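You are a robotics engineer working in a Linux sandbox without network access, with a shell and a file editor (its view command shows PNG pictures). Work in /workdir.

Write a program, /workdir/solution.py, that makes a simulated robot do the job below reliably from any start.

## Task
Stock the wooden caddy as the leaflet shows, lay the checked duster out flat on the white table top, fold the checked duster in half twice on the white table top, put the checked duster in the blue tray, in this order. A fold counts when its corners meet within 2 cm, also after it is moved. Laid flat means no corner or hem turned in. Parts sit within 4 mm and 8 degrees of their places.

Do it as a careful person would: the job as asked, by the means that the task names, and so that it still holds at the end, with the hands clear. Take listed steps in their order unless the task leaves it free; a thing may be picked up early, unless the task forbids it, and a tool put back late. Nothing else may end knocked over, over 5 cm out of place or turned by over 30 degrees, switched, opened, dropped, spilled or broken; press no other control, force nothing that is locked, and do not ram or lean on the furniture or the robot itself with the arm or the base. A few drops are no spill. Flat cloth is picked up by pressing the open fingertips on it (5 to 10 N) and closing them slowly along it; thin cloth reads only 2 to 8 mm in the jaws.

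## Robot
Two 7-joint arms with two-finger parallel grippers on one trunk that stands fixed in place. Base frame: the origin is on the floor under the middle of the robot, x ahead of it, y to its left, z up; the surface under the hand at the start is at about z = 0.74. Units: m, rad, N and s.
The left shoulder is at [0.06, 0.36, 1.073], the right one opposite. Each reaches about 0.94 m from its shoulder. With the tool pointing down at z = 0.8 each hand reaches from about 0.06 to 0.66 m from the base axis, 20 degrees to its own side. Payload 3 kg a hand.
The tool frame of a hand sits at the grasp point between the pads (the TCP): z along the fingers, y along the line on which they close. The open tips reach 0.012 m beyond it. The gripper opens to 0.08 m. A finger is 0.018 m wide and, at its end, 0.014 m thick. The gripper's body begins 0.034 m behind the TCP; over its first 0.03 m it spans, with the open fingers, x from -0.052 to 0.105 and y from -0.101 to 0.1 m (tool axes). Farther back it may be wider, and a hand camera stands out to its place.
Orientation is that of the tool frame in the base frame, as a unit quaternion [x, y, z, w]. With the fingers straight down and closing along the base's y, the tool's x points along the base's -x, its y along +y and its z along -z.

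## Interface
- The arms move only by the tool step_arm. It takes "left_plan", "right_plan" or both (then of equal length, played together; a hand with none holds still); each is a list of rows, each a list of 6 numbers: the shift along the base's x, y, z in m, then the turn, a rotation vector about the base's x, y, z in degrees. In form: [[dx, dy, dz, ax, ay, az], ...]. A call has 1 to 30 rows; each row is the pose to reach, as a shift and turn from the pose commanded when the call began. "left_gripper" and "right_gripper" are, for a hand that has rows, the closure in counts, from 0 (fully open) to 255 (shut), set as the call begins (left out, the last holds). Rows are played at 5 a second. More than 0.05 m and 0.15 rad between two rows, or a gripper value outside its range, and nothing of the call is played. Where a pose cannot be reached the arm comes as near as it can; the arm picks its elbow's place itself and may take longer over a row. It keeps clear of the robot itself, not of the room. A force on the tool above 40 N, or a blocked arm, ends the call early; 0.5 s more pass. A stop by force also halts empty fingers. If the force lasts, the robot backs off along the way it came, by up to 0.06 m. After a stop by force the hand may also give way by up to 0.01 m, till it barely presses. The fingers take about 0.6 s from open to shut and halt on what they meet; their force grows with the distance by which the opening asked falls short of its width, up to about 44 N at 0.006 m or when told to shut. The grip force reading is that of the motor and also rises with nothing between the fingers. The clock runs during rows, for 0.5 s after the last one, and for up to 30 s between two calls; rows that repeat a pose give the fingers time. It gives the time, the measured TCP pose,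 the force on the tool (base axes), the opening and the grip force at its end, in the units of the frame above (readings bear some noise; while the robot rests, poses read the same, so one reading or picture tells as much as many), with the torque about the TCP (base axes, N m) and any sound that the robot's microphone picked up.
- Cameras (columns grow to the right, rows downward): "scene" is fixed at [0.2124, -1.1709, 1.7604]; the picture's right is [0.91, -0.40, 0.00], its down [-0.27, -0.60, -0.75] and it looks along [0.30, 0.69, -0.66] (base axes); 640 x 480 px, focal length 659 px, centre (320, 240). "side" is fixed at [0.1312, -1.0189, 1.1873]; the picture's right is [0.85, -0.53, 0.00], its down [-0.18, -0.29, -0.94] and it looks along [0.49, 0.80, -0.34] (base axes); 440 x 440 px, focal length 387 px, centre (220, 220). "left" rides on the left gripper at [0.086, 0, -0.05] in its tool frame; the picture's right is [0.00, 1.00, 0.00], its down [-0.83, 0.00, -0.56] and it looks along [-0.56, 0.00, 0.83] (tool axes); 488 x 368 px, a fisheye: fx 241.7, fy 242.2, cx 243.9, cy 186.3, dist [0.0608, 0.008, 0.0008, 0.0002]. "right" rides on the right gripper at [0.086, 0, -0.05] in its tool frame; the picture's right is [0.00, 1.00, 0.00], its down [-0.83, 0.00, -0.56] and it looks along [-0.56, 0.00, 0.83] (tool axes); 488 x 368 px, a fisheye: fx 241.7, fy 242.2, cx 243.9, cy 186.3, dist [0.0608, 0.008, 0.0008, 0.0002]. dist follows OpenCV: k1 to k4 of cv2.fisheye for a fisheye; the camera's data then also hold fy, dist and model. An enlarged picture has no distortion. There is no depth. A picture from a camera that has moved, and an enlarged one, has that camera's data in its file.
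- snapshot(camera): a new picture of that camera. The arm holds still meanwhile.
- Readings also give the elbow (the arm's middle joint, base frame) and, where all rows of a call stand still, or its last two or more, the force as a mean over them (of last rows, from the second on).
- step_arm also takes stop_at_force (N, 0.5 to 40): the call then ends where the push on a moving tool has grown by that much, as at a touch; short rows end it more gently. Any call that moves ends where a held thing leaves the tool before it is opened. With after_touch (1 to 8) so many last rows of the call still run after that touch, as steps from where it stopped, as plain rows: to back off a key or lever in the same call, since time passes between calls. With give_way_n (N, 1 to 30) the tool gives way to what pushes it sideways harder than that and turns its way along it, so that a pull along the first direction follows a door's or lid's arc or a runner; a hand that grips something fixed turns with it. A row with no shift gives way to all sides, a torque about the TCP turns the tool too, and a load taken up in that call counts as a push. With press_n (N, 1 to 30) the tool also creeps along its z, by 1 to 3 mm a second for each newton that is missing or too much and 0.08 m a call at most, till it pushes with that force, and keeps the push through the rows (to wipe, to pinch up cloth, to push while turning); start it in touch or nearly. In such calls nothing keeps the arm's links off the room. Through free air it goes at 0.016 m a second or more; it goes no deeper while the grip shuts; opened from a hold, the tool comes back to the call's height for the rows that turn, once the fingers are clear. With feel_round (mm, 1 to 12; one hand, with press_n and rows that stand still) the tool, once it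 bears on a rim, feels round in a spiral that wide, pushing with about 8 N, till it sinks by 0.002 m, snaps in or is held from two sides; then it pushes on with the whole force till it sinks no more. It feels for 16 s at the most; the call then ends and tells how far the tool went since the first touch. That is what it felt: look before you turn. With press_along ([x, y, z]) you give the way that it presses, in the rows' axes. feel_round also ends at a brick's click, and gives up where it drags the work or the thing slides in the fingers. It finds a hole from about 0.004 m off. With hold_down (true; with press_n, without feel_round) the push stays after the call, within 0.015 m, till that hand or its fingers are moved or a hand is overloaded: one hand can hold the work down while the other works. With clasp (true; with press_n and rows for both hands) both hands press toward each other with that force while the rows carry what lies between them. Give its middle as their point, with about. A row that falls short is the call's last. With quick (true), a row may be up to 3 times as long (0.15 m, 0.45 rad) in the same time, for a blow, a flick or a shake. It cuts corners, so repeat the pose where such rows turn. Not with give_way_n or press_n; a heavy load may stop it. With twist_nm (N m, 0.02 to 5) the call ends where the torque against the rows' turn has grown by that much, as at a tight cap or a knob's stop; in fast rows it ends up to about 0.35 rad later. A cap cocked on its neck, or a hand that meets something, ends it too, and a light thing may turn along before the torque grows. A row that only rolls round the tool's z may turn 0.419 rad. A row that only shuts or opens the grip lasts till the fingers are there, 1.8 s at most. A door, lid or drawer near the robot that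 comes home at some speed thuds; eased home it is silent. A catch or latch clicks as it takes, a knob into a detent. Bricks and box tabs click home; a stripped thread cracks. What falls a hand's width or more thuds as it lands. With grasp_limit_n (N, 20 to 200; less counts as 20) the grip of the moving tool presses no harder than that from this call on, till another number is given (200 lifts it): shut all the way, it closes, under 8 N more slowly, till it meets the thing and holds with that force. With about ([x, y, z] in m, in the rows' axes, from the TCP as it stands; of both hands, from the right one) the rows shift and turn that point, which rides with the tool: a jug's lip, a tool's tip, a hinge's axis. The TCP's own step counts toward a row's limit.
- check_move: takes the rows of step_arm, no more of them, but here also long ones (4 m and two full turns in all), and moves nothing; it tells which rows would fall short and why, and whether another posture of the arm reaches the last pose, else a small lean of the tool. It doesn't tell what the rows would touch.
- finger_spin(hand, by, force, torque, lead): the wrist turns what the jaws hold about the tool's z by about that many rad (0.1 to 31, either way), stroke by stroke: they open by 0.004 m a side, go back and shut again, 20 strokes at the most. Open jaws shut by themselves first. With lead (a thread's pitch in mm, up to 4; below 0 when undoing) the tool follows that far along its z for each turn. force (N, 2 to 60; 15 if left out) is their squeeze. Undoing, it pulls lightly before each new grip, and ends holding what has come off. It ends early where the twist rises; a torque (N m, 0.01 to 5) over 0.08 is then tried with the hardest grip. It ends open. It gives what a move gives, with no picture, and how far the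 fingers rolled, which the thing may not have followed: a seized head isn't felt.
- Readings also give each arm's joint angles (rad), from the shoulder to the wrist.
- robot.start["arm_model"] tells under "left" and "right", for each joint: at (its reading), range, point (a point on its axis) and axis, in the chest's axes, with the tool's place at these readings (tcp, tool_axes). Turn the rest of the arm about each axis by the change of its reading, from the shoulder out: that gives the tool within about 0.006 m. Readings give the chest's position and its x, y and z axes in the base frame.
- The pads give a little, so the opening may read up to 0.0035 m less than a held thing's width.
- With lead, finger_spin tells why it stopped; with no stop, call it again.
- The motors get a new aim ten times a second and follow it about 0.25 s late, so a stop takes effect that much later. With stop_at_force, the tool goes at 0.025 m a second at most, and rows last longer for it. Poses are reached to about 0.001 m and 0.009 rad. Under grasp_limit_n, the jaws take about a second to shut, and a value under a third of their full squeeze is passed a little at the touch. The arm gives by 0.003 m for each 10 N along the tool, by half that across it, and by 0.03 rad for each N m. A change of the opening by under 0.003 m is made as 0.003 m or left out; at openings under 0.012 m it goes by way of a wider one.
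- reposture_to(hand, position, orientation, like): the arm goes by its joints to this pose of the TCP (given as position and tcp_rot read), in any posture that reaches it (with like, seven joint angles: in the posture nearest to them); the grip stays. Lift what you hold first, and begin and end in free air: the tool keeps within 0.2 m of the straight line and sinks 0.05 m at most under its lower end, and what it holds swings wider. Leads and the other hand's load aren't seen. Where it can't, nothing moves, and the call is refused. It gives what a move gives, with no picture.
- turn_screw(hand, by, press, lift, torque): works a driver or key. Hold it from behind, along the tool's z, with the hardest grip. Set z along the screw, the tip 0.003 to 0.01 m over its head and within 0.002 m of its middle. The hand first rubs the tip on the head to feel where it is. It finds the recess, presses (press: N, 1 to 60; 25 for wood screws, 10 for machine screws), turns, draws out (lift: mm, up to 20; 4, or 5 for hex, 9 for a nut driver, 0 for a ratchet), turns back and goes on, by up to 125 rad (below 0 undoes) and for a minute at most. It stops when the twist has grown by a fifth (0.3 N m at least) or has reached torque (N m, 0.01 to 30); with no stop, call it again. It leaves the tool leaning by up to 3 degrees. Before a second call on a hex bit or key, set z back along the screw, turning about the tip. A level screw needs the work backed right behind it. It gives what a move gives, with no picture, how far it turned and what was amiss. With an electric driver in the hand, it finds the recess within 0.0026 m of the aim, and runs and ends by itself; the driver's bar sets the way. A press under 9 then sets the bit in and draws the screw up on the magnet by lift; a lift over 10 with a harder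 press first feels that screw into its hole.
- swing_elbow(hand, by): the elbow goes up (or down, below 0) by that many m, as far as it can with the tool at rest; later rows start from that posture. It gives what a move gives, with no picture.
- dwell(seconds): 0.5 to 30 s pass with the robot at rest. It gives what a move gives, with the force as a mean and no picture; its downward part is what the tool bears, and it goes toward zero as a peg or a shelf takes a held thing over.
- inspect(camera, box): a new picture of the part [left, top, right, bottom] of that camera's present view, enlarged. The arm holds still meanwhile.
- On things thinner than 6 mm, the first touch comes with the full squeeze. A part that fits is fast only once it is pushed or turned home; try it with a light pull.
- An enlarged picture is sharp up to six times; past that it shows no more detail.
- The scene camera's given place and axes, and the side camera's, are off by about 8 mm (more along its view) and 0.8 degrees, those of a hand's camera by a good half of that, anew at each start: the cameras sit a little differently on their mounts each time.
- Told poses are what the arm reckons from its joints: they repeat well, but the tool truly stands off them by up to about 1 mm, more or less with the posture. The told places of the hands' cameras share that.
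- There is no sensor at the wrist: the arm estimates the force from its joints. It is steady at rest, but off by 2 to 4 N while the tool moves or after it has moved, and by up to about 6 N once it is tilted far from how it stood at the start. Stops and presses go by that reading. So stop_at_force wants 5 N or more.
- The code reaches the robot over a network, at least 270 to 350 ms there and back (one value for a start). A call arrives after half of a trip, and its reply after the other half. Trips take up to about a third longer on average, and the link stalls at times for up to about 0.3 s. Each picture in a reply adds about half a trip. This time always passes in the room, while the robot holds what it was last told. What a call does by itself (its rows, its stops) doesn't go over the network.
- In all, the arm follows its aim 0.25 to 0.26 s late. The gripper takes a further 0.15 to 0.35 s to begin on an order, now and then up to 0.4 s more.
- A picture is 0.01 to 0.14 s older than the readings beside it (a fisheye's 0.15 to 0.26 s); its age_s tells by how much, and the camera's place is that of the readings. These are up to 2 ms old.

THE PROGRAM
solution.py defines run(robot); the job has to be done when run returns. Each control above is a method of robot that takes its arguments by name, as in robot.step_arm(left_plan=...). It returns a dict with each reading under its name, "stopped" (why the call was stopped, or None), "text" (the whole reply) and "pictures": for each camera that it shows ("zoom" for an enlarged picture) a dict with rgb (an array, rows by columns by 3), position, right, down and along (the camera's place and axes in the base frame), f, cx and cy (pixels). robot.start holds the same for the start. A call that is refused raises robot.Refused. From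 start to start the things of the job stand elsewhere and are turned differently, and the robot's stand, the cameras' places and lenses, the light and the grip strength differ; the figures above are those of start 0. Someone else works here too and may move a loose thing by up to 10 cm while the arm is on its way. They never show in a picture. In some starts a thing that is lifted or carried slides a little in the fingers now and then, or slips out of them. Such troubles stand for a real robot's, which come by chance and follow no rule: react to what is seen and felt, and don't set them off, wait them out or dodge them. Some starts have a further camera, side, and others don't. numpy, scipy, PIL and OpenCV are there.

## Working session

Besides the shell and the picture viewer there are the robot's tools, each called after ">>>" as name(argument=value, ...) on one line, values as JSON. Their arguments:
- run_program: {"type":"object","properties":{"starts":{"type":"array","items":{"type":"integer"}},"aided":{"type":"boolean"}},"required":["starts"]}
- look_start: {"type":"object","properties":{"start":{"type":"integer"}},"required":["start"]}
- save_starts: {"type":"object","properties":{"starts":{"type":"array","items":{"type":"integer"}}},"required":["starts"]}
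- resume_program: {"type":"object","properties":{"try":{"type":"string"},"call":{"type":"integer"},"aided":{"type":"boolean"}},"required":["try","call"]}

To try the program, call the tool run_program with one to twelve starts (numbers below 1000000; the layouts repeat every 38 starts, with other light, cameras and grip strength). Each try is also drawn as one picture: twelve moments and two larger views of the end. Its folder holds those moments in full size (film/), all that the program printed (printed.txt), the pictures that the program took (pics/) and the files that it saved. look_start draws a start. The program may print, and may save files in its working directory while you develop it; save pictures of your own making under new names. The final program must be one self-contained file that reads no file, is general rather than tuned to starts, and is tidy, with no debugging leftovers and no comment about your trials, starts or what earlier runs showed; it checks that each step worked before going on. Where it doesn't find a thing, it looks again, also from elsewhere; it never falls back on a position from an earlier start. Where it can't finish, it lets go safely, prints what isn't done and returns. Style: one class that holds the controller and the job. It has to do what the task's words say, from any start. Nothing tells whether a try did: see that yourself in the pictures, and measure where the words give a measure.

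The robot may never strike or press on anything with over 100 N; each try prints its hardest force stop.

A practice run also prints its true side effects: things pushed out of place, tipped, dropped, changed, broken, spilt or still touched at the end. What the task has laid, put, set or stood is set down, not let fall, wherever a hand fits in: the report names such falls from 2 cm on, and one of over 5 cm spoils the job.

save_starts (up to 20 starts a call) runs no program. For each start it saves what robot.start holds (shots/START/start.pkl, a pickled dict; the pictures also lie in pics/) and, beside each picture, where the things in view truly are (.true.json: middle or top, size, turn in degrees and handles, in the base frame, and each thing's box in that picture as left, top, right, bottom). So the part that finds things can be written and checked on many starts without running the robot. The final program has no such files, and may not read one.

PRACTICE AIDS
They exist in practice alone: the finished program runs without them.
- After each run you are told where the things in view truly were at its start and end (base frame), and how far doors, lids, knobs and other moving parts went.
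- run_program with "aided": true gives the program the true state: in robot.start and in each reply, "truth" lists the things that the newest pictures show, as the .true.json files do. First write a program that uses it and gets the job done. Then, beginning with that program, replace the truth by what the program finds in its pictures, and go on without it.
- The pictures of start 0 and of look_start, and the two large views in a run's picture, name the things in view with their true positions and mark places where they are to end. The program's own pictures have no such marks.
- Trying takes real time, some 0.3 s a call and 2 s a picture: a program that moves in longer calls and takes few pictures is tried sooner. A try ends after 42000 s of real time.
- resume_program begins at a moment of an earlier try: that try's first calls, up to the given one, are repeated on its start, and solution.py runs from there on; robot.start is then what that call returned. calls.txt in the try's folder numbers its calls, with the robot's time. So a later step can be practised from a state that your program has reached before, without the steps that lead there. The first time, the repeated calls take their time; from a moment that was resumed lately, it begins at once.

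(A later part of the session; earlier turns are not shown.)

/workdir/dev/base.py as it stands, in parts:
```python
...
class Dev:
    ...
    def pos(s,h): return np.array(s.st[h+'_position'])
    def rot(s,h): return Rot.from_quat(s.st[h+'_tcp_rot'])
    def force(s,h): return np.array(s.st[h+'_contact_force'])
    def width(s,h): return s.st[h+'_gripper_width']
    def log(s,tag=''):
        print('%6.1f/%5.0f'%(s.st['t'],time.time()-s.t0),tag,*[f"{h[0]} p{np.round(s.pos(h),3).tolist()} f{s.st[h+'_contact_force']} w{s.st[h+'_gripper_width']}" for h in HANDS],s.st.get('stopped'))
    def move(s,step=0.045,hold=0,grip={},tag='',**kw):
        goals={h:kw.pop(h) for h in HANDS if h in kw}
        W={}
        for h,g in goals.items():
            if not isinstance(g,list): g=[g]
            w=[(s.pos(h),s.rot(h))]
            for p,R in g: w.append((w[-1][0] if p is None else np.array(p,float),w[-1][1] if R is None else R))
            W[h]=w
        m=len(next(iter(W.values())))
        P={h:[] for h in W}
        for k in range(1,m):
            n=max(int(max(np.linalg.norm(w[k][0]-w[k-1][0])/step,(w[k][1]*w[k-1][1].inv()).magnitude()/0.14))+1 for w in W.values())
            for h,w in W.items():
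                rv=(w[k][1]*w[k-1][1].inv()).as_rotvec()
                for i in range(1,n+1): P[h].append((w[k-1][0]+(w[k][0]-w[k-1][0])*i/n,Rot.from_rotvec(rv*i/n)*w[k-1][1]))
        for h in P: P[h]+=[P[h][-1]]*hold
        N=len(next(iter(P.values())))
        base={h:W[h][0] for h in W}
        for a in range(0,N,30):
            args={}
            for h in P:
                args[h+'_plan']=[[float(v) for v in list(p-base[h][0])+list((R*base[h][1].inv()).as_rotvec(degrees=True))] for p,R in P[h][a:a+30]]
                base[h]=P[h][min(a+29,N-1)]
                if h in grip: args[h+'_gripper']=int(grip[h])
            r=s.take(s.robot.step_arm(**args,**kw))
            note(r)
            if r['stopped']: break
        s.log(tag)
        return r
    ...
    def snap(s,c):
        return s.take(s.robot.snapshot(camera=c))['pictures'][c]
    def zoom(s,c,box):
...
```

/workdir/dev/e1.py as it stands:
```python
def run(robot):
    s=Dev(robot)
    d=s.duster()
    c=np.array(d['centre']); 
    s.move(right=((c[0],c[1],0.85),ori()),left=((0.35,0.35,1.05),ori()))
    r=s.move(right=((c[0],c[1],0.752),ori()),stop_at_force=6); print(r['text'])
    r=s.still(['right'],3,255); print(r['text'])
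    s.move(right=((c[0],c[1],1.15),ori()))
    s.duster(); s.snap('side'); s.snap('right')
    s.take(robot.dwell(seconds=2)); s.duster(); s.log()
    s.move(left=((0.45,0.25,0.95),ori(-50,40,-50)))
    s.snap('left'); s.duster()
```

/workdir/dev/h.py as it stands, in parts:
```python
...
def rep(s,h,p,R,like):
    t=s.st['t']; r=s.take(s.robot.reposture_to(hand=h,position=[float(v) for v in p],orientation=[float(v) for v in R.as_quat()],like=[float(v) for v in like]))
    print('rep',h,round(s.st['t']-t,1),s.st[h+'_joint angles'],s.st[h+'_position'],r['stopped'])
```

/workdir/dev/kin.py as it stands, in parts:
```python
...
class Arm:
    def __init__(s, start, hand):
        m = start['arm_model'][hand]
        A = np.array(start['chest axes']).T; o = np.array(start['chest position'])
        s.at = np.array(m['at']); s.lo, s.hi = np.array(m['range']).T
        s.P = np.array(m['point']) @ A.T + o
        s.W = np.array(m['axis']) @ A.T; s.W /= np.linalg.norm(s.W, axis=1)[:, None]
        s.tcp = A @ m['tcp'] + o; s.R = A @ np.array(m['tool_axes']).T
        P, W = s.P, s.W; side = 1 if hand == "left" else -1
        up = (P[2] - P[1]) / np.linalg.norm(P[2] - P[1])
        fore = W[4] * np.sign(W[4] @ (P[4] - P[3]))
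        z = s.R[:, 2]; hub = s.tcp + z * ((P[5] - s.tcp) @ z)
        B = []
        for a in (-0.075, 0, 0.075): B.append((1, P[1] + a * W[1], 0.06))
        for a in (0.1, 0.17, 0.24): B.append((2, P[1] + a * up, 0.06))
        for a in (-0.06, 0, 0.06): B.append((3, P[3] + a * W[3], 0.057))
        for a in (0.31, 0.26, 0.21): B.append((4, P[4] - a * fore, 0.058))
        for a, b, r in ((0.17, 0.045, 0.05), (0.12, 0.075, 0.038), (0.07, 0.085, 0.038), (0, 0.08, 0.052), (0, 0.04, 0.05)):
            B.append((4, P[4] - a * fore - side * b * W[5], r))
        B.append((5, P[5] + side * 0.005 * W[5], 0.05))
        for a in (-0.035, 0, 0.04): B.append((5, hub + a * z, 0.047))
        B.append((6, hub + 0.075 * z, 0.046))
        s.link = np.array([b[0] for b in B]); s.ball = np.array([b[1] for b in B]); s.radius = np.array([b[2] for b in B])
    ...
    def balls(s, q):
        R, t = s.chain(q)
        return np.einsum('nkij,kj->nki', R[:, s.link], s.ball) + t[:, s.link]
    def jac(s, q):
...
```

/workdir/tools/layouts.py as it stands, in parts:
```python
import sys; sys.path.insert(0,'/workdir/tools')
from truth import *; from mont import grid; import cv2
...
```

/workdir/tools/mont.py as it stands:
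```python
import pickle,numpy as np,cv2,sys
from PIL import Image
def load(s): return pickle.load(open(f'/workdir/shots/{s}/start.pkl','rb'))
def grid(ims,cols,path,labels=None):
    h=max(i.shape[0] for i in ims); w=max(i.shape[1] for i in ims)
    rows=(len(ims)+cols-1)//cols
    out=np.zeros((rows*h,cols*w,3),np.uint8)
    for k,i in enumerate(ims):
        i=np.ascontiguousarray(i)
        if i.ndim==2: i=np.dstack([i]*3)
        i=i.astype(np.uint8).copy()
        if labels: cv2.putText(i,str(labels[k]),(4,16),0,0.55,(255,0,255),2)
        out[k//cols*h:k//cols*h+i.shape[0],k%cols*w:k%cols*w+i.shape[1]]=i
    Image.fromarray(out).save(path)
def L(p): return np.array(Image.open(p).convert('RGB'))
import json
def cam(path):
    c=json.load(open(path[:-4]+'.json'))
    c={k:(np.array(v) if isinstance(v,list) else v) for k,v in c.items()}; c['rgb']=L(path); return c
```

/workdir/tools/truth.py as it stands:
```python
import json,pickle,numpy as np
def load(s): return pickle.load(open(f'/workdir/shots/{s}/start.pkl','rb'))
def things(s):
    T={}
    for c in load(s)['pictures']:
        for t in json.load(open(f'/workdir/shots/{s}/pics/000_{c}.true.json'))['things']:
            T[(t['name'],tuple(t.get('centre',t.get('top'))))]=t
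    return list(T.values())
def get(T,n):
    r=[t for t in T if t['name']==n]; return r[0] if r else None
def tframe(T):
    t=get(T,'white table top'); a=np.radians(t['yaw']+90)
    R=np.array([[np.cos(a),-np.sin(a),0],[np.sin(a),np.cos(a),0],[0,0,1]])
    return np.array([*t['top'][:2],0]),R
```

View /workdir/view/a.png

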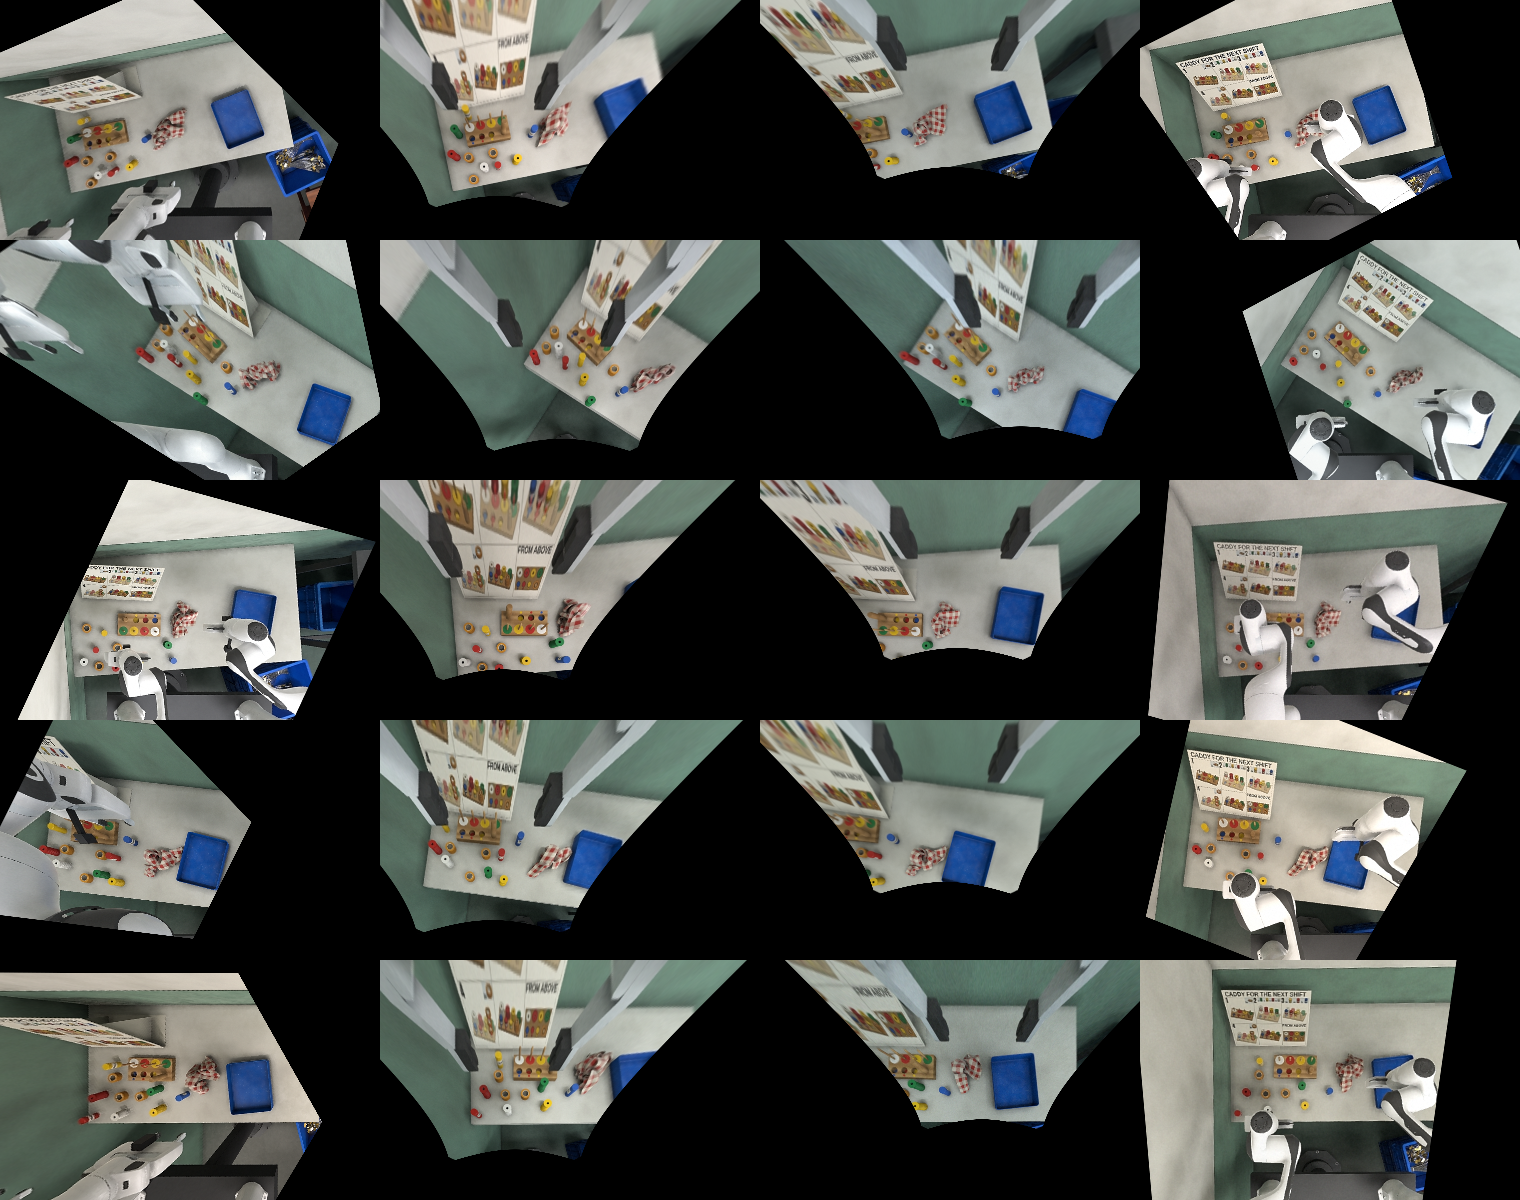

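```bash
mkdir -p /workdir/src && cd /workdir && cat > src/a_head.py <<'E'
"""Stock the caddy, lay the duster flat, fold it twice and put it in the tray.

Lengths are in metres and angles in radians, in the base frame unless said
otherwise. A pose is a 4 x 4 matrix; a place on the table is (x, y, yaw).
"""
import itertools

import cv2
import numpy as np
from scipy import ndimage
from scipy.optimize import least_squares
from scipy.spatial.transform import Rotation

HANDS = ("left", "right")
OTHER = {"left": "right", "right": "left"}
SIDE = {"left": 1.0, "right": -1.0}
FULL_OPEN = 0.08

TABLE_Z = 0.74
TABLE_HALF = np.array([0.34, 0.6725])
WALL_GAP = 0.012
TRAY_HALF = np.array([0.145, 0.1175])
TRAY_HEIGHT = 0.035
TRAY_FLOOR = 0.004
LEAFLET_HALF_WIDTH = 0.21
LEAFLET_HEIGHT = 0.265
LEAFLET_SETBACK = 0.096
LEAFLET_DEPTH = 0.193


E
cat > src/b_geometry.py <<'E'
def unit(vector):
    """The vector (or each vector of an array) scaled to length one."""
    vector = np.asarray(vector, float)
    return vector / np.maximum(np.linalg.norm(vector, axis=-1, keepdims=True), 1e-12)


def length(vector):
    """The length of a vector, or of each vector of an array."""
    return np.linalg.norm(vector, axis=-1)


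def heading(angle):
    """The level unit vector of a yaw angle."""
    return np.stack([np.cos(angle), np.sin(angle)], -1)


def bearing(vector):
    """The yaw angle of a level vector."""
    vector = np.asarray(vector)
    return np.arctan2(vector[..., 1], vector[..., 0])


def leftward(vector):
    """A level vector turned by a quarter turn to the left."""
    return np.stack([-vector[..., 1], vector[..., 0]], -1)


def wrap(angle):
    """The angle brought into -pi to pi."""
    return (angle + np.pi) % (2 * np.pi) - np.pi


def at_height(xy, z):
    """Level points with a height added."""
    xy = np.asarray(xy, float)[..., :2]
    return np.concatenate([xy, np.broadcast_to(z, xy.shape[:-1])[..., None]], -1)


def to_base(place, points):
    """Points given in the frame of a place (or of many places), in the base frame."""
    place, points = np.asarray(place, float), np.asarray(points, float)
    ahead = heading(place[..., 2])
    xy = place[..., :2] + points[..., :1] * ahead + points[..., 1:2] * leftward(ahead)
    return xy if points.shape[-1] == 2 else at_height(xy, points[..., 2])


def to_local(place, points):
    """Level points of the base frame, in the frame of a place."""
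    place = np.asarray(place, float)
    offset, ahead = np.asarray(points)[..., :2] - place[..., :2], heading(place[..., 2])
    return np.stack([(offset * ahead).sum(-1), (offset * leftward(ahead)).sum(-1)], -1)


def rigid(rotation, position):
    """The pose with this rotation matrix and position."""
    result = np.eye(4)
    result[:3, :3], result[:3, 3] = rotation, position
    return result


def transform(frame, points):
    """Points carried along by a pose."""
    return np.asarray(points) @ frame[:3, :3].T + frame[:3, 3]


def tool_pose(position, yaw=0.0, lean=(0.0, 0.0)):
    """A hand with its fingers down, its camera facing yaw and its jaws closing across that.

    lean is a level vector: the fingers point that way, tilted by its length.
    """
    tilt = Rotation.from_rotvec([lean[1], -lean[0], 0.0]) * Rotation.from_rotvec([0.0, 0.0, yaw])
    return rigid(tilt.as_matrix() @ np.diag([-1.0, 1.0, -1.0]), position)


def shifted(pose, up=0.0, level=(0.0, 0.0)):
    """The pose moved upward and along a level vector."""
    return rigid(pose[:3, :3], pose[:3, 3] + [level[0], level[1], up])


def turn_between(first, second):
    """The rotation vectors that take the first poses' axes to the second's."""
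    change = second[..., :3, :3] @ np.swapaxes(first[..., :3, :3], -1, -2)
    return Rotation.from_matrix(change.reshape(-1, 3, 3)).as_rotvec().reshape(change.shape[:-1])


def subdivide(paths, step, swing):
    """Paths (per hand: alternatives x waypoints) cut into short moves that keep in step."""
    pieces = {hand: [path[:, :1]] for hand, path in paths.items()}
    for k in range(1, next(iter(paths.values())).shape[1]):
        legs = {hand: (path[:, k, :3, 3] - path[:, k - 1, :3, 3], turn_between(path[:, k - 1], path[:, k]))
                for hand, path in paths.items()}
        count = 1 + int(max(max(length(shift).max() / step, length(turn).max() / swing)
                            for shift, turn in legs.values()))
        for hand, (shift, turn) in legs.items():
            for share in np.arange(1, count + 1) / count:
                poses = paths[hand][:, k - 1].copy()
                poses[:, :3, :3] = Rotation.from_rotvec(share * turn).as_matrix() @ poses[:, :3, :3]
                poses[:, :3, 3] += share * shift
                pieces[hand].append(poses[:, None])
    return {hand: np.concatenate(poses, 1) for hand, poses in pieces.items()}


def block(place, half, top, radius=0.0):
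    """An obstacle: a box with rounded upright edges that stands on the floor."""
    return np.array([*place, *half, radius, top], float)


def side_gap(obstacle, points):
    """The level distance of points from an obstacle, below zero inside it."""
    beyond = np.abs(to_local(obstacle[:3], points)) - obstacle[3:5]
    return length(np.maximum(beyond, 0)) + np.minimum(beyond.max(-1), 0) - obstacle[5]


def gap(obstacles, points):
    """The distance of points from the nearest obstacle, below zero inside one."""
    least = np.full(points.shape[:-1], 1.0)
    for obstacle in obstacles:
        near = points[..., 2] < obstacle[6] + 0.12
        aside, above = side_gap(obstacle, points[near]), points[near][:, 2] - obstacle[6]
        distance = np.hypot(np.maximum(aside, 0), np.maximum(above, 0)) + np.minimum(np.maximum(aside, above), 0)
        least[near] = np.minimum(least[near], distance)
    return least


def rectangle(half):
    """The corners of a rectangle about the origin, anticlockwise."""
    return np.array([[1, 1], [-1, 1], [-1, -1], [1, -1]]) * np.asarray(half, float)


def grid(*axes):
    """All combinations of the values on the axes, one a row."""
    return np.stack(np.meshgrid(*axes, indexing="ij"), -1).reshape(-1, len(axes))


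def project(view, points):
    """The pixels at which a view shows points."""
    local = (np.asarray(points) - view["frame"][:3, 3]) @ view["frame"][:3, :3]
    if view["dist"] is None:
        scale = 1 / np.maximum(local[..., 2], 1e-4)
    else:
        radius = np.maximum(np.hypot(local[..., 0], local[..., 1]), 1e-9)
        angle = np.arctan2(radius, local[..., 2])
        scale = angle * np.polyval([*view["dist"][::-1], 1.0], angle ** 2) / radius
    return view["centre"] + view["focal"] * local[..., :2] * scale[..., None]


def sight_lines(view, pixels):
    """The directions in which a view's pixels look."""
    flat = (np.asarray(pixels, float) - view["centre"]) / view["focal"]
    if view["dist"] is None:
        local = unit(at_height(flat, 1.0))
    else:
        angles = np.linspace(0, 1.6, 800)
        angle = np.interp(length(flat), angles * np.polyval([*view["dist"][::-1], 1.0], angles ** 2), angles)
        local = at_height(unit(flat) * np.sin(angle)[..., None], np.cos(angle))
    return local @ view["frame"][:3, :3].T


def sample(view, points, image=None):
    """What a view (or an image made of it) shows at points; NaN where they are hidden."""
    image = view["image"] if image is None else image
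    pixels = project(view, points).astype(np.float32)
    count = pixels.size // 2
    rows = np.resize(pixels, (count // 1024 + 1, 1024, 2))
    values = cv2.remap(image, rows, None, cv2.INTER_LINEAR, borderValue=(np.nan,) * 4)
    return values.reshape(-1, *image.shape[2:])[:count].reshape(*pixels.shape[:-1], *image.shape[2:])


def level_grid(centre, reach, step, z):
    """A square raster of points about a centre; columns run along x and rows along y."""
    ticks = np.arange(-round(reach / step), round(reach / step) + 1) * step
    return at_height(np.stack(np.meshgrid(ticks, ticks), -1) + np.asarray(centre)[:2], z)


def paleness(image):
    """High on white and grey, low on what is dark or green."""
    red, green, blue = np.moveaxis(np.log(image + 8), -1, 0)
    return np.minimum(red, blue) - 4 * np.maximum(green - red, 0)


def blueness(image):
    """High on what is blue."""
    return 2 * np.clip(np.log((image[..., 2] + 8) / (image[..., :2].max(-1) + 8)), 0, 0.5)


E
cat > src/c_control.py <<'E'
class Job:
    """The controller of the two arms, and the job that it does.

    A step that cannot go on raises RuntimeError; its caller tries again or gives up.
    """

    def __init__(self, robot):
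        self.robot = robot
        self.readings = dict(robot.start)
        self.arms = {hand: self.arm_model(hand) for hand in HANDS}
        self.aim = {hand: self.pose(hand) for hand in HANDS}
        self.mount = {hand: np.eye(4) for hand in HANDS}
        self.rest = {}
        self.table = self.tray = self.leaflet = self.caddy = None
        self.parts = []

    # ------------------------------------------------------------ readings and moves

    def pose(self, hand):
        """The measured pose of a hand."""
        return rigid(Rotation.from_quat(self.readings[hand + "_tcp_rot"]).as_matrix(),
                     self.readings[hand + "_position"])

    def joints(self, hand):
        """The measured joint angles of an arm."""
        return np.array(self.readings[hand + "_joint angles"], float)

    def opening(self, hand):
        """The measured gap between a hand's pads."""
        return float(self.readings[hand + "_gripper_width"])

    def order(self, control, **arguments):
        """Call one of the robot's controls and keep its readings."""
        try:
            reply = getattr(self.robot, control)(**arguments)
        except self.robot.Refused as refusal:
            raise RuntimeError(f"{control} was refused: {refusal}") from refusal
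        self.readings.update(reply)
        return reply

    def move(self, paths, step=0.04, settle=0, opening=None, **options):
        """Take hands along straight lines through their waypoints, in step.

        Returns whether a touch ended the move. Without options that ask for
        touch, a stop or a missed goal raises RuntimeError.
        """
        rows = subdivide({hand: np.array([[self.aim[hand], *path, *path[-1:] * settle]])
                          for hand, path in paths.items()}, step, 0.14)
        for first in range(1, next(iter(rows.values())).shape[1], 30):
            arguments = dict(options)
            for hand in paths:
                poses, start = rows[hand][0, first:first + 30], self.aim[hand]
                arguments[hand + "_plan"] = np.hstack([poses[:, :3, 3] - start[:3, 3],
                                                       np.degrees(turn_between(start, poses))]).tolist()
                if opening is not None:
                    arguments[hand + "_gripper"] = int(round(255 * (1 - opening / FULL_OPEN)))
            reply = self.order("step_arm", **arguments)
            short = "out of reach" in reply["text"]
            for hand in paths:
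                strayed = reply["stopped"] or short or "press_n" in options
                self.aim[hand] = self.pose(hand) if strayed else rows[hand][0, first:first + 30][-1]
            if short or (reply["stopped"] and not {"stop_at_force", "press_n"} & set(options)):
                raise RuntimeError(reply["stopped"] or "a pose was out of reach")
            if reply["stopped"]:
                return True
        return False

    def set_jaws(self, hands, opening, **options):
        """Open or shut the jaws of hands that stay where they are."""
        self.move({hand: [self.aim[hand]] for hand in hands}, opening=opening, **options)

    def travel(self, hand, goal):
        """Take an arm through free air to the joint angles goal, if need be by a detour."""
        start = self.joints(hand)
        if np.abs(goal - start).max() < 0.02:
            return
        ends = np.array([start, goal])
        routes = [[]]
        for rise in (0.07, 0.16):
            raised = np.array([shifted(pose, rise) for pose in self.flange(hand, ends)])
            above = self.solve(hand, ends, raised, 8)[0]
            routes += [[above[0]], [above[1]], [above[0], above[1]]]
        if hand in self.rest:
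            routes += [[self.rest[hand]], [above[0], self.rest[hand], above[1]]]
        rooms = [self.route_room(hand, [start, *route, goal]) for route in routes]
        wanted = min(0.025, max(rooms) - 0.002)
        if max(rooms) < min(0.002, self.route_room(hand, [start, start]) - 0.002):
            raise RuntimeError(f"the {hand} arm has no free way")
        for posture in [*next(route for route, room in zip(routes, rooms) if room >= wanted), goal]:
            pose = self.flange(hand, posture[None])[0]
            reply = self.order("reposture_to", hand=hand, position=pose[:3, 3].tolist(), like=posture.tolist(),
                               orientation=Rotation.from_matrix(pose[:3, :3]).as_quat().tolist())
            self.aim[hand] = self.pose(hand) if reply["stopped"] else pose
            if reply["stopped"]:
                raise RuntimeError(reply["stopped"])

    def park(self, hand):
        """Draw an arm back to its own side, clear of the work."""
        if hand not in self.rest:
            shoulder, side = self.arms[hand]["points"][0, :2], SIDE[hand]
            choices = [(abs(swing - 0.6) + 4 * reach,
                        [tool_pose(at_height(shoulder + reach * heading(side * swing), TABLE_Z + 0.3), side * swing)])
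                       for swing in np.arange(-0.6, 0.9, 0.15) for reach in (0.33, 0.39)]
            found = self.plan({hand: choices}, margin=0.04)
            if found is None:
                raise RuntimeError(f"the {hand} arm has no place to wait")
            self.rest[hand] = found[hand]["posture"]
        self.travel(hand, self.rest[hand])

    # ------------------------------------------------------------ arm model and planning

    def arm_model(self, hand):
        """The joints of an arm in the base frame, and balls that fill its links."""
        told = self.robot.start["arm_model"][hand]
        chest = rigid(np.transpose(self.robot.start["chest axes"]), self.robot.start["chest position"])
        points, axes = transform(chest, told["point"]), unit(np.array(told["axis"]) @ chest[:3, :3].T)
        tool = chest @ rigid(Rotation.from_matrix(np.transpose(told["tool_axes"])).as_matrix(), told["tcp"])
        upper = unit(points[2] - points[1])
        fore = axes[4] * np.sign(axes[4] @ (points[4] - points[3]))
        inward, fingers = -SIDE[hand] * axes[5], tool[:3, 2]
        hub = tool[:3, 3] + fingers * ((points[5] - tool[:3, 3]) @ fingers)
        balls = [(2, points[1] + along * upper, 0.06) for along in (0.12, 0.22)]
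        balls += [(3, points[3] + across * axes[3], 0.057) for across in (-0.06, 0.0, 0.06)]
        balls += [(4, points[4] - back * fore + across * inward, radius) for back, across, radius in (
            (0.29, 0.0, 0.06), (0.22, 0.0, 0.06), (0.17, 0.045, 0.05), (0.12, 0.075, 0.038),
            (0.07, 0.085, 0.038), (0.0, 0.08, 0.052), (0.0, 0.04, 0.05), (0.0, -0.005, 0.05))]
        balls += [(5, hub + along * fingers, 0.047) for along in (-0.035, 0.0, 0.04, 0.075)]
        low, high = np.transpose(told["range"])
        return {"zero": np.array(told["at"]), "low": low + 0.04, "high": high - 0.04, "points": points, "axes": axes,
                "tool": tool, "links": np.array([ball[0] for ball in balls]),
                "balls": np.array([[*ball[1], ball[2]] for ball in balls])}

    @staticmethod
    def gripper_balls(opening):
        """Balls (x, y, z, radius in the tool frame) that fill the gripper; the fingers come first."""
        fingers = [(0.0, side * (opening / 2 + out), z, radius)
                   for out, z, radius in ((0.007, 0.004, 0.0085), (0.008, -0.008, 0.009),
                                          (0.013, -0.02, 0.01), (0.016, -0.032, 0.012)) for side in (-1, 1)]
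        body = [(0.0, y, -0.057, 0.023) for y in np.linspace(-0.081, 0.081, 9)]
        body += [(0.0, y, -0.09, 0.026) for y in np.linspace(-0.078, 0.078, 5)]
        fittings = [(-0.034, 0.0, -0.064, 0.024), (0.089, 0.0, -0.067, 0.021), (0.056, 0.0, -0.087, 0.014),
                    (-0.048, 0.048, -0.135, 0.026), (-0.048, -0.048, -0.135, 0.026)]
        return np.array(fingers + body + fittings)

    def link_frames(self, hand, joints):
        """How each link has moved from the model's posture, for rows of joint angles."""
        arm = self.arms[hand]
        turns = (joints - arm["zero"])[..., None] * arm["axes"]
        frames = np.zeros((len(joints), 7, 4, 4))
        frames[..., :3, :3] = Rotation.from_rotvec(turns.reshape(-1, 3)).as_matrix().reshape(-1, 7, 3, 3)
        frames[..., :3, 3] = arm["points"] - np.einsum("nkij,kj->nki", frames[..., :3, :3], arm["points"])
        frames[..., 3, 3] = 1
        for k in range(1, 7):
            frames[:, k] = frames[:, k - 1] @ frames[:, k]
        return frames

    def flange(self, hand, joints):
        """The tool poses for rows of joint angles."""
        return self.link_frames(hand, joints)[:, 6] @ self.arms[hand]["tool"]

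    def body(self, hand, joints, opening):
        """Centres (per row of joint angles) and radii of the balls of gripper and arm."""
        arm, gripper = self.arms[hand], self.gripper_balls(opening)
        centres = np.vstack([transform(arm["tool"], gripper[:, :3]), arm["balls"][:, :3]])
        frames = self.link_frames(hand, joints)[:, np.r_[np.full(len(gripper), 6), arm["links"]], :3]
        return (np.einsum("nkij,kj->nki", frames[..., :3], centres) + frames[..., 3],
                np.r_[gripper[:, 3], arm["balls"][:, 3]])

    def solve(self, hand, joints, goals, rounds, hold_elbow=False):
        """Move rows of joint angles by the least change toward poses; also tells which get there."""
        arm = self.arms[hand]
        for remaining in range(rounds, -1, -1):
            frames = self.link_frames(hand, joints)
            tools = frames[:, 6] @ arm["tool"]
            error = np.hstack([goals[:, :3, 3] - tools[:, :3, 3], 0.3 * turn_between(tools, goals)])
            if remaining == 0 or np.abs(error).max() < 1e-5:
                break
            axes = np.einsum("nkij,kj->nki", frames[..., :3, :3], arm["axes"])
            points = np.einsum("nkij,kj->nki", frames[..., :3, :3], arm["points"]) + frames[..., :3, 3]
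            rates = np.concatenate([np.cross(axes, tools[:, None, :3, 3] - points), 0.3 * axes], 2)
            normal = rates.transpose(0, 2, 1) @ rates + 1e-4 * np.eye(6)
            change = (rates @ np.linalg.solve(normal, error[..., None]))[..., 0]
            change /= np.maximum(np.abs(change).max(1, keepdims=True) / 0.5, 1)
            joints = np.clip(joints + change, arm["low"], arm["high"])
        wrist = frames[:, 4, :3, :3] @ arm["points"][4] + frames[:, 4, :3, 3]
        return joints, (length(error) < 0.001) & (length(wrist - arm["points"][0]) < 0.711)

    def obstacles(self, without=None):
        """All that the arms must keep off but the table top; without is a part to leave out."""
        found = [block([*to_base(self.table, way * (TABLE_HALF + WALL_GAP + 2)), self.table[2]], (2, 2), 3.0)
                 for way in np.eye(2)]
        for share in np.linspace(0, 1, 8, endpoint=False):
            front = share * LEAFLET_SETBACK
            found.append(block([*to_base(self.leaflet, [(front + LEAFLET_DEPTH) / 2, 0]), self.leaflet[2]],
                               ((LEAFLET_DEPTH - front) / 2, LEAFLET_HALF_WIDTH),
                               TABLE_Z + (share + 0.125) * LEAFLET_HEIGHT))
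        for way in np.vstack([np.eye(2), -np.eye(2)]):
            found.append(block([*to_base(self.tray, way * (TRAY_HALF - 0.002)), self.tray[2]],
                               np.where(way, 0.002, TRAY_HALF), TABLE_Z + TRAY_HEIGHT))
        return found + self.caddy_obstacles(without)

    def room(self, centres, radii, obstacles):
        """How far rows of balls keep from obstacles and, the fingers apart, from the table."""
        over_table = (centres[..., 8:, 2] - radii[8:]).min(-1) - TABLE_Z
        return np.minimum((gap(obstacles, centres) - radii).min(-1), over_table)

    @staticmethod
    def room_between(first, second):
        """How far two arms, each given as centres and radii, keep apart beyond what the robot demands."""
        distance = length(first[0][..., :, None, :] - second[0][..., None, :, :])
        return (distance - first[1][:, None] - second[1]).min((-1, -2)) - 0.025

    def idle_body(self, hand):
        """The balls of an arm as it stands."""
        return self.body(hand, self.joints(hand)[None], self.opening(hand))

    def route_room(self, hand, postures):
        """The least room on a way by the joints through postures; -1 if the robot would refuse it."""
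        least, obstacles, other = 1.0, self.obstacles(), self.idle_body(OTHER[hand])
        for start, end in zip(postures, postures[1:]):
            joints = np.linspace(start, end, 24)
            tips = self.flange(hand, joints)[:, :3, 3]
            sag = min(tips[0, 2], tips[-1, 2]) - tips[:, 2].min()
            if sag > min(0.04, max(0.002, tips[:, 2].min() - TABLE_Z - 0.08)):
                return -1.0
            if length(tips - np.linspace(tips[0], tips[-1], 24)).max() > 0.17:
                return -1.0
            body = self.body(hand, joints, self.opening(hand))
            least = min(least, self.room(*body, obstacles).min(), self.room_between(body, other).min())
        return least

    def trace(self, hand, paths, elbows):
        """The joint angles along finely cut paths, and which of the paths the arm can follow."""
        side, first = SIDE[hand], paths[:, 0]
        toward = bearing(first[:, :2, 3] - 0.2 * first[:, :2, 2] - self.arms[hand]["points"][0, :2])
        roll = side * (bearing(first[:, :2, 1] - leftward(first[:, :2, 0])) - np.pi / 2 - toward)
        middle = (self.arms[hand]["low"][6] + self.arms[hand]["high"][6]) / 2
        joints = np.tile([0.0, 0.4, 0.0, 1.9, 0.0, 0.9, 0.0], (len(paths), 1))
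        joints[:, 0], joints[:, 2] = -side * toward - 0.8 * elbows, elbows
        joints[:, 6] = middle + wrap(roll - middle)
        joints, able = self.solve(hand, joints, first, 14, hold_elbow=True)
        course = np.repeat(joints[:, None], paths.shape[1], 1)
        for k in range(1, paths.shape[1]):
            live = np.flatnonzero(able)
            if len(live):
                course[live, k], able[live] = self.solve(hand, course[live, k - 1], paths[live, k], 3)
        return course, able

    def plan(self, choices, opening=FULL_OPEN, margin=0.01, obstacles=None):
        """The cheapest of each hand's (cost, waypoints) choices that the arms can follow together.

        Gives, per hand, the choice's index, path, cost and starting posture, or None.
        """
        obstacles = self.obstacles() if obstacles is None else obstacles
        fine = subdivide({hand: np.array([path for _, path in options]) for hand, options in choices.items()},
                         0.06, 0.35)
        ranked = {}
        for hand, options in choices.items():
            index, elbows = np.tile(np.arange(len(options)), 3), np.repeat([0.0, -0.7, 0.7], len(options))
            course, able = self.trace(hand, fine[hand][index], elbows)
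            if not able.any():
                return None
            course, index, elbows = course[able], index[able], elbows[able]
            centres, radii = self.body(hand, course.reshape(-1, 7), opening)
            centres = centres.reshape(*course.shape[:2], -1, 3)
            room = self.room(centres, radii, obstacles).min(1)
            cost = (np.array([options[i][0] for i in index]) + 0.2 * np.abs(elbows)
                    + 40 * np.maximum(margin + 0.012 - room, 0) + 0.02 * length(course[:, 0] - self.joints(hand)))
            ranked[hand] = [{"index": index[i], "path": options[index[i]][1], "cost": cost[i],
                             "posture": course[i, 0], "body": (centres[i], radii)}
                            for i in np.argsort(cost) if room[i] >= margin][:40]
        for picks in sorted(itertools.product(*ranked.values()), key=lambda ps: sum(p["cost"] for p in ps)):
            bodies = [pick["body"] for pick in picks]
            idle = OTHER[next(iter(choices))]
            if len(picks) == 1:
                bodies.append(self.body(idle, self.rest.get(idle, self.joints(idle))[None], FULL_OPEN))
            if self.room_between(*[(c[:1], r) for c, r in bodies]).min() > 0.005 \
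                    and self.room_between(*bodies).min() > 0.005:
                return dict(zip(choices, picks))
        return None

    def take_up(self, plan):
        """Bring the arms to the start of a plan; an arm that has no part in it waits aside."""
        for hand in HANDS:
            if hand not in plan:
                self.park(hand)
        for hand in sorted(plan, key=lambda h: -self.route_room(h, [self.joints(h), plan[h]["posture"]])):
            self.travel(hand, plan[hand]["posture"])

E
cat > src/d_see.py <<'E'
    # ------------------------------------------------------------ seeing

    def view_of(self, picture, camera):
        """A picture with its camera's data, the robot's own parts blanked out as NaN."""
        told = rigid(np.transpose([picture[axis] for axis in ("right", "down", "along")]), picture["position"])
        view = {"camera": camera, "told": told, "frame": told, "tool": self.pose(camera) if camera in HANDS else None,
                "focal": np.array([picture["f"], picture.get("fy", picture["f"])]),
                "centre": np.array([picture["cx"], picture["cy"]]) - 0.5, "dist": picture.get("dist"),
                "image": picture["rgb"].astype(np.float32)}
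        self.remount(view)
        rows, columns = view["image"].shape[:2]
        lines = sight_lines(view, np.stack(np.meshgrid(np.arange(1.5, columns, 4), np.arange(1.5, rows, 4)), -1))
        hidden = np.zeros(lines.shape[:2], bool)
        for hand in HANDS:
            centres, radii = self.idle_body(hand)
            gripper = transform(self.pose(hand), self.gripper_balls(self.opening(hand))[:, :3])
            offsets = np.vstack([gripper, centres[0, len(gripper):]]) - view["frame"][:3, 3]
            apart = length(offsets) > 1.6 * radii
            widths = np.sqrt(1 - (1.2 * radii[apart] / length(offsets[apart])) ** 2)
            hidden |= (lines @ unit(offsets[apart]).T > widths).any(-1)
        hidden = cv2.resize(hidden.astype(np.uint8), (columns, rows), interpolation=cv2.INTER_NEAREST)
        view["image"][(hidden > 0) | ndimage.binary_opening(picture["rgb"].max(-1) == 0, iterations=2)] = np.nan
        return view

    def remount(self, view):
        """Set a hand camera's view to where that camera is known to sit."""
        if view["tool"] is not None:
            view["frame"] = view["tool"] @ self.mount[view["camera"]] @ np.linalg.inv(view["tool"]) @ view["told"]

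    def look(self, camera):
        """A new view from a camera."""
        return self.view_of(self.order("snapshot", camera=camera)["pictures"][camera], camera)

    @staticmethod
    def fit_outline(views, feature, corners, places, blur):
        """The place at which a flat shape stands out best from its surroundings in a feature.

        The search begins at places, about blur apart. Gives the place and its mean contrast.
        """
        images = [feature(view["image"]) for view in views]
        sides = np.roll(corners, -1, 0) - corners
        edge = (corners[:, None] + np.linspace(0.06, 0.94, 10)[:, None] * sides[:, None]).reshape(-1, 3)
        inward = np.repeat(unit(np.roll(sides, -1, 0)), 10, 0)
        swing = 1 / length(corners[:, :2]).max()
        while True:
            inner, outer = (to_base(places[:, None], edge + way * blur * inward) for way in (1, -1))
            steps = np.array([sample(view, inner, image) - sample(view, outer, image)
                              for view, image in zip(views, images)])
            scores = np.nansum(np.clip(steps, -0.3, 0.3), (0, 2)) / (np.isfinite(steps).sum((0, 2)) + 40) / 0.3
            if blur < 0.005:
                return places[np.argmax(scores)], scores.max()
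            blur /= 1.6
            nearby = grid(*[np.linspace(-1.2, 1.2, 5)] * 3) * [blur, blur, blur * swing]
            places = (places[np.argsort(-scores)[:6], None] + nearby).reshape(-1, 3)

    def find_furniture(self, views):
        """Find the table and, on it, the tray and the leaflet. Tells whether all were seen."""
        places = grid(np.arange(0.45, 1.0, 0.05), np.arange(-0.8, 0.8, 0.05), np.arange(-0.8, 0.8, 0.07))
        self.table, table = self.fit_outline(views, paleness, at_height(rectangle(TABLE_HALF), TABLE_Z), places, 0.05)
        card = at_height(rectangle((LEAFLET_SETBACK / 2, LEAFLET_HALF_WIDTH)) + [LEAFLET_SETBACK / 2, 0],
                         TABLE_Z + LEAFLET_HEIGHT * np.array([1, 0, 0, 1]))
        places = self.on_table(np.arange(0.0, 0.2, 0.02), np.arange(-0.5, 0.5, 0.02), np.arange(-0.32, 0.33, 0.08))
        self.leaflet, leaflet = self.fit_outline(views, paleness, card, places, 0.02)
        self.scores = table, leaflet
        return self.find_tray(views) and table > 0.2 and leaflet > 0.1

    def find_tray(self, views):
        """Find the tray by its rim. Tells whether it was seen."""
        rim = at_height(rectangle(TRAY_HALF), TABLE_Z + TRAY_HEIGHT)
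        places = self.on_table(np.arange(-0.27, 0.28, 0.03), np.arange(-0.6, 0.61, 0.03), np.arange(-1.5, 1.6, 0.2))
        place, score = self.fit_outline(views, blueness, rim, places, 0.03)
        self.tray_score = score
        if score > 0.15 or self.tray is None:
            self.tray = place
        return score > 0.15

    def on_table(self, depths, widths, yaws):
        """A raster of places given in the table's frame, in the base frame."""
        places = grid(depths, widths, yaws)
        return to_base(self.table, places) + [0, 0, self.table[2]]

    def caddy_obstacles(self, without):
        return []

E
cat > tools/lib.py <<'E'
import sys,glob,types,pickle,time; sys.path.insert(0,'/workdir/tools')
import numpy as np, cv2
import truth as TR
from mont import grid as montage, L
np.set_printoptions(precision=4,suppress=True,linewidth=170)
exec(''.join(open(f).read() for f in sorted(glob.glob('/workdir/src/[a-y]_*.py'))))
def job(s):
    return Job(types.SimpleNamespace(start=TR.load(s)))
def start_views(j): return [j.view_of(p,c) for c,p in j.robot.start['pictures'].items()]
def u8(im): return np.nan_to_num(im).clip(0,255).astype(np.uint8)
def topshow(im): return np.ascontiguousarray(u8(im).swapaxes(0,1)[::-1,::-1])
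E
cat > /tmp/t2.py <<'E'
exec(open('/workdir/tools/lib.py').read())
ims=[]
for s in range(38):
    j=job(s); V=start_views(j); t=time.time(); ok=j.find_furniture([v for v in V if v['camera']!='side']); t=time.time()-t
    T=TR.things(s); tb=TR.get(T,'white table top'); tr=TR.get(T,'tray'); lf=TR.get(T,'caddy leaflet')
    def err(p,c,yaw,per=np.pi): 
        q=np.array([*c[:2],np.radians(yaw+90)]); return np.round([*to_local(q,p[:2])*1000,np.degrees((p[2]-q[2]+per/2)%per-per/2)],1)
    print(s,ok,'%.1f'%t,err(j.table,tb['top'],tb['yaw']),err(j.tray,tr['top'],tr['yaw']),np.round([*j.scores,j.tray_score],2),np.round([*to_local(j.table,j.leaflet),j.leaflet[2]-j.table[2]],3),err(j.leaflet,lf['centre'],lf['yaw']) if lf else '')
    if s in (0,18): ims+=[u8(v['image']) for v in V]
montage(ims,4,'/workdir/view/a.png')
E
python3 /tmp/t2.py
```

```text
0 True 0.7 [-6.3  5.4  0.7] [ 5.4 10.6  0.4] [0.29 0.23 0.5 ] [ 0.045  0.413 -0.06 ] [-174.    33.9   -1.7]
1 True 0.6 [-29.2 -10.7   1.2] [-7.9  7.5  0.9] [0.28 0.28 0.54] [ 0.171  0.391 -0.027] 
2 True 0.6 [-10.1  -3.6  -0.1] [0.4 8.2 0. ] [0.34 0.23 0.6 ] [ 0.157  0.37  -0.021] 
3 True 0.7 [  7.7 -20.1  -1. ] [ -0.6 -22.5   0.9] [0.29 0.29 0.47] [0.108 0.415 0.035] 
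4 True 0.6 [ -7.3 -42.    0.4] [  6.1 -19.6   0.9] [0.26 0.31 0.41] [ 0.117  0.386 -0.14 ] 
5 True 0.6 [-18.6  16.    1.5] [-0.1  6.8 -0.4] [0.39 0.25 0.44] [0.143 0.39  0.035] 
6 True 0.6 [-6.4  3.6 -0.8] [-1.  -8.6  0.7] [0.32 0.2  0.42] [ 0.14   0.427 -0.015] 
7 True 0.6 [-39.8  -5.5   0.7] [-20.5   5.4  -0.4] [0.29 0.22 0.35] [ 0.188  0.423 -0.028] 
8 True 0.6 [ -6.5 -14.2   1.3] [-3.2 -4.7  0.5] [0.45 0.26 0.49] [ 0.161  0.425 -0.072] 
9 True 0.6 [ -2.5 -17.1   0.8] [ 9.2 -6.  -0.3] [0.37 0.2  0.49] [0.168 0.401 0.073] 
10 True 0.6 [-9.6  6.1  0.7] [-2.  12.2  1. ] [0.37 0.3  0.42] [ 0.15   0.366 -0.026] 
11 True 0.6 [-14.    1.8  -0.2] [ 1.4 -3.7 -0.3] [0.3  0.31 0.54] [ 0.138  0.334 -0.033] 
12 True 0.6 [-6.3 11.7  0.2] [-1.9 -5.6  0.7] [0.35 0.34 0.55] [0.14  0.372 0.03 ] 
13 True 0.6 [-6.2 -5.3 -0.5] [ 4.9 -1.7 -0. ] [0.4  0.29 0.4 ] [0.115 0.438 0.025] 
14 True 0.6 [-13.6  19.2  -0.5] [-21.9 -10.5  -0.8] [0.33 0.31 0.37] [0.119 0.372 0.047] 
15 True 0.6 [-9.4 21.6 -0. ] [19.4  3.8  1.2] [0.37 0.27 0.35] [0.119 0.309 0.039] 
16 True 0.6 [ -19.7 -438.8   -0.4] [-10.4 -20.8  -0.4] [0.22 0.16 0.44] [-0.004 -0.293  0.332] 
17 True 0.6 [ -7.3 -12.3   0.7] [-2.4  2.6  1.2] [0.28 0.26 0.48] [0.142 0.455 0.092] 
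18 True 0.6 [16.1  9.9  0.1] [-1.2  2.4 -0.7] [0.33 0.24 0.46] [-0.005  0.282 -0.06 ] [-165.4 -110.8    2.6]
19 True 0.7 [-10.1 -15.5   0.6] [-5.4  9.2  0.3] [0.38 0.21 0.46] [0.157 0.455 0.02 ] 
20 True 0.7 [-9.8  5.5  0.4] [-1.6 18.5 -0.3] [0.28 0.24 0.45] [0.127 0.38  0.   ] 
21 True 0.6 [-13.3   2.3   0.7] [0.2 5.7 1.7] [0.35 0.26 0.52] [0.103 0.372 0.012] 
22 True 0.6 [-5.2 13.   0. ] [18.8 14.9 -0.8] [0.32 0.27 0.39] [ 0.152  0.389 -0.015] 
23 True 0.6 [-19.   17.    0.9] [-12.    1.9   1.1] [0.29 0.24 0.53] [0.147 0.304 0.06 ] [-82.4   3.8   1.3]
24 True 0.7 [-8.9 19.7  1. ] [12.1  5.4 -0.5] [0.22 0.27 0.31] [ 0.158  0.413 -0.024] 
25 True 0.7 [-8.9 12.3  1.7] [-3.9 10.4  0.4] [0.25 0.35 0.34] [ 0.17   0.382 -0.02 ] 
26 True 0.6 [-11.4 -19.6   0.3] [-1.2  5.2 -0.4] [0.27 0.33 0.5 ] [ 0.137  0.438 -0.037] 
27 True 0.6 [ -7.3 -42.1   0. ] [  5.  -15.8  -0.1] [0.34 0.26 0.46] [ 0.151  0.44  -0.037] 
28 True 0.6 [-10.5  12.4   0. ] [ 4.5 -0.5  1. ] [0.37 0.28 0.5 ] [0.108 0.356 0.118] 
29 True 0.6 [12.4 -8.5 -0.2] [ 0.5 -7.6  0.1] [0.3  0.3  0.58] [ 0.107  0.437 -0.02 ] [-88.9   4.7  -0.3]
30 True 0.6 [-4.1 -5.9 -0.1] [-6.5  4.1  0.4] [0.26 0.25 0.66] [ 0.132  0.472 -0.085] [-77.6  11.7  -3. ]
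31 True 0.6 [-13.1 -23.2  -0.2] [-10.5 -17.9   0.2] [0.26 0.33 0.4 ] [0.142 0.356 0.052] [-90.5  -0.2  -1.2]
32 True 0.6 [-13.8  16.9   0.6] [ 7.8 11.8 -1. ] [0.4  0.19 0.44] [ 0.142  0.388 -0.093] 
33 True 0.6 [-9.2 16.8  0.5] [2.  1.9 0.3] [0.31 0.27 0.59] [ 0.115  0.423 -0.028] 
34 True 0.6 [-11.8 -26.2  -0.5] [ 1.8  0.2 -1.1] [0.3  0.26 0.38] [ 0.138  0.479 -0.02 ] 
35 True 0.6 [-14.5  -9.   -0.7] [-17.4   8.8  -0.4] [0.26 0.25 0.34] [0.104 0.391 0.168] [-93.2  -1.9  -0. ]
36 True 0.6 [-5.5 -1.4 -0.3] [2.6 3.  0. ] [0.35 0.26 0.45] [0.117 0.448 0.065] 
37 True 0.6 [-12.4 -16.4   1.6] [ -9.5 -19.3  -1. ] [0.3  0.3  0.35] [0.141 0.42  0.093] [-90.4  13.5   0.9]
```

```bash
cd /workdir && cat > /tmp/t3.py <<'E'
exec(open('/workdir/tools/lib.py').read())
ims=[]
for s in (16,7):
    j=job(s); V=start_views(j)[:3]
    ims+=[cv2.resize(u8(v['image']),(400,300)) for v in V]+[cv2.resize(u8((paleness(v['image'])-3)*100),(400,300)) for v in V]
montage(ims,3,'/workdir/view/a.png')
E
python3 /tmp/t3.py
```

```text
(no output)
```

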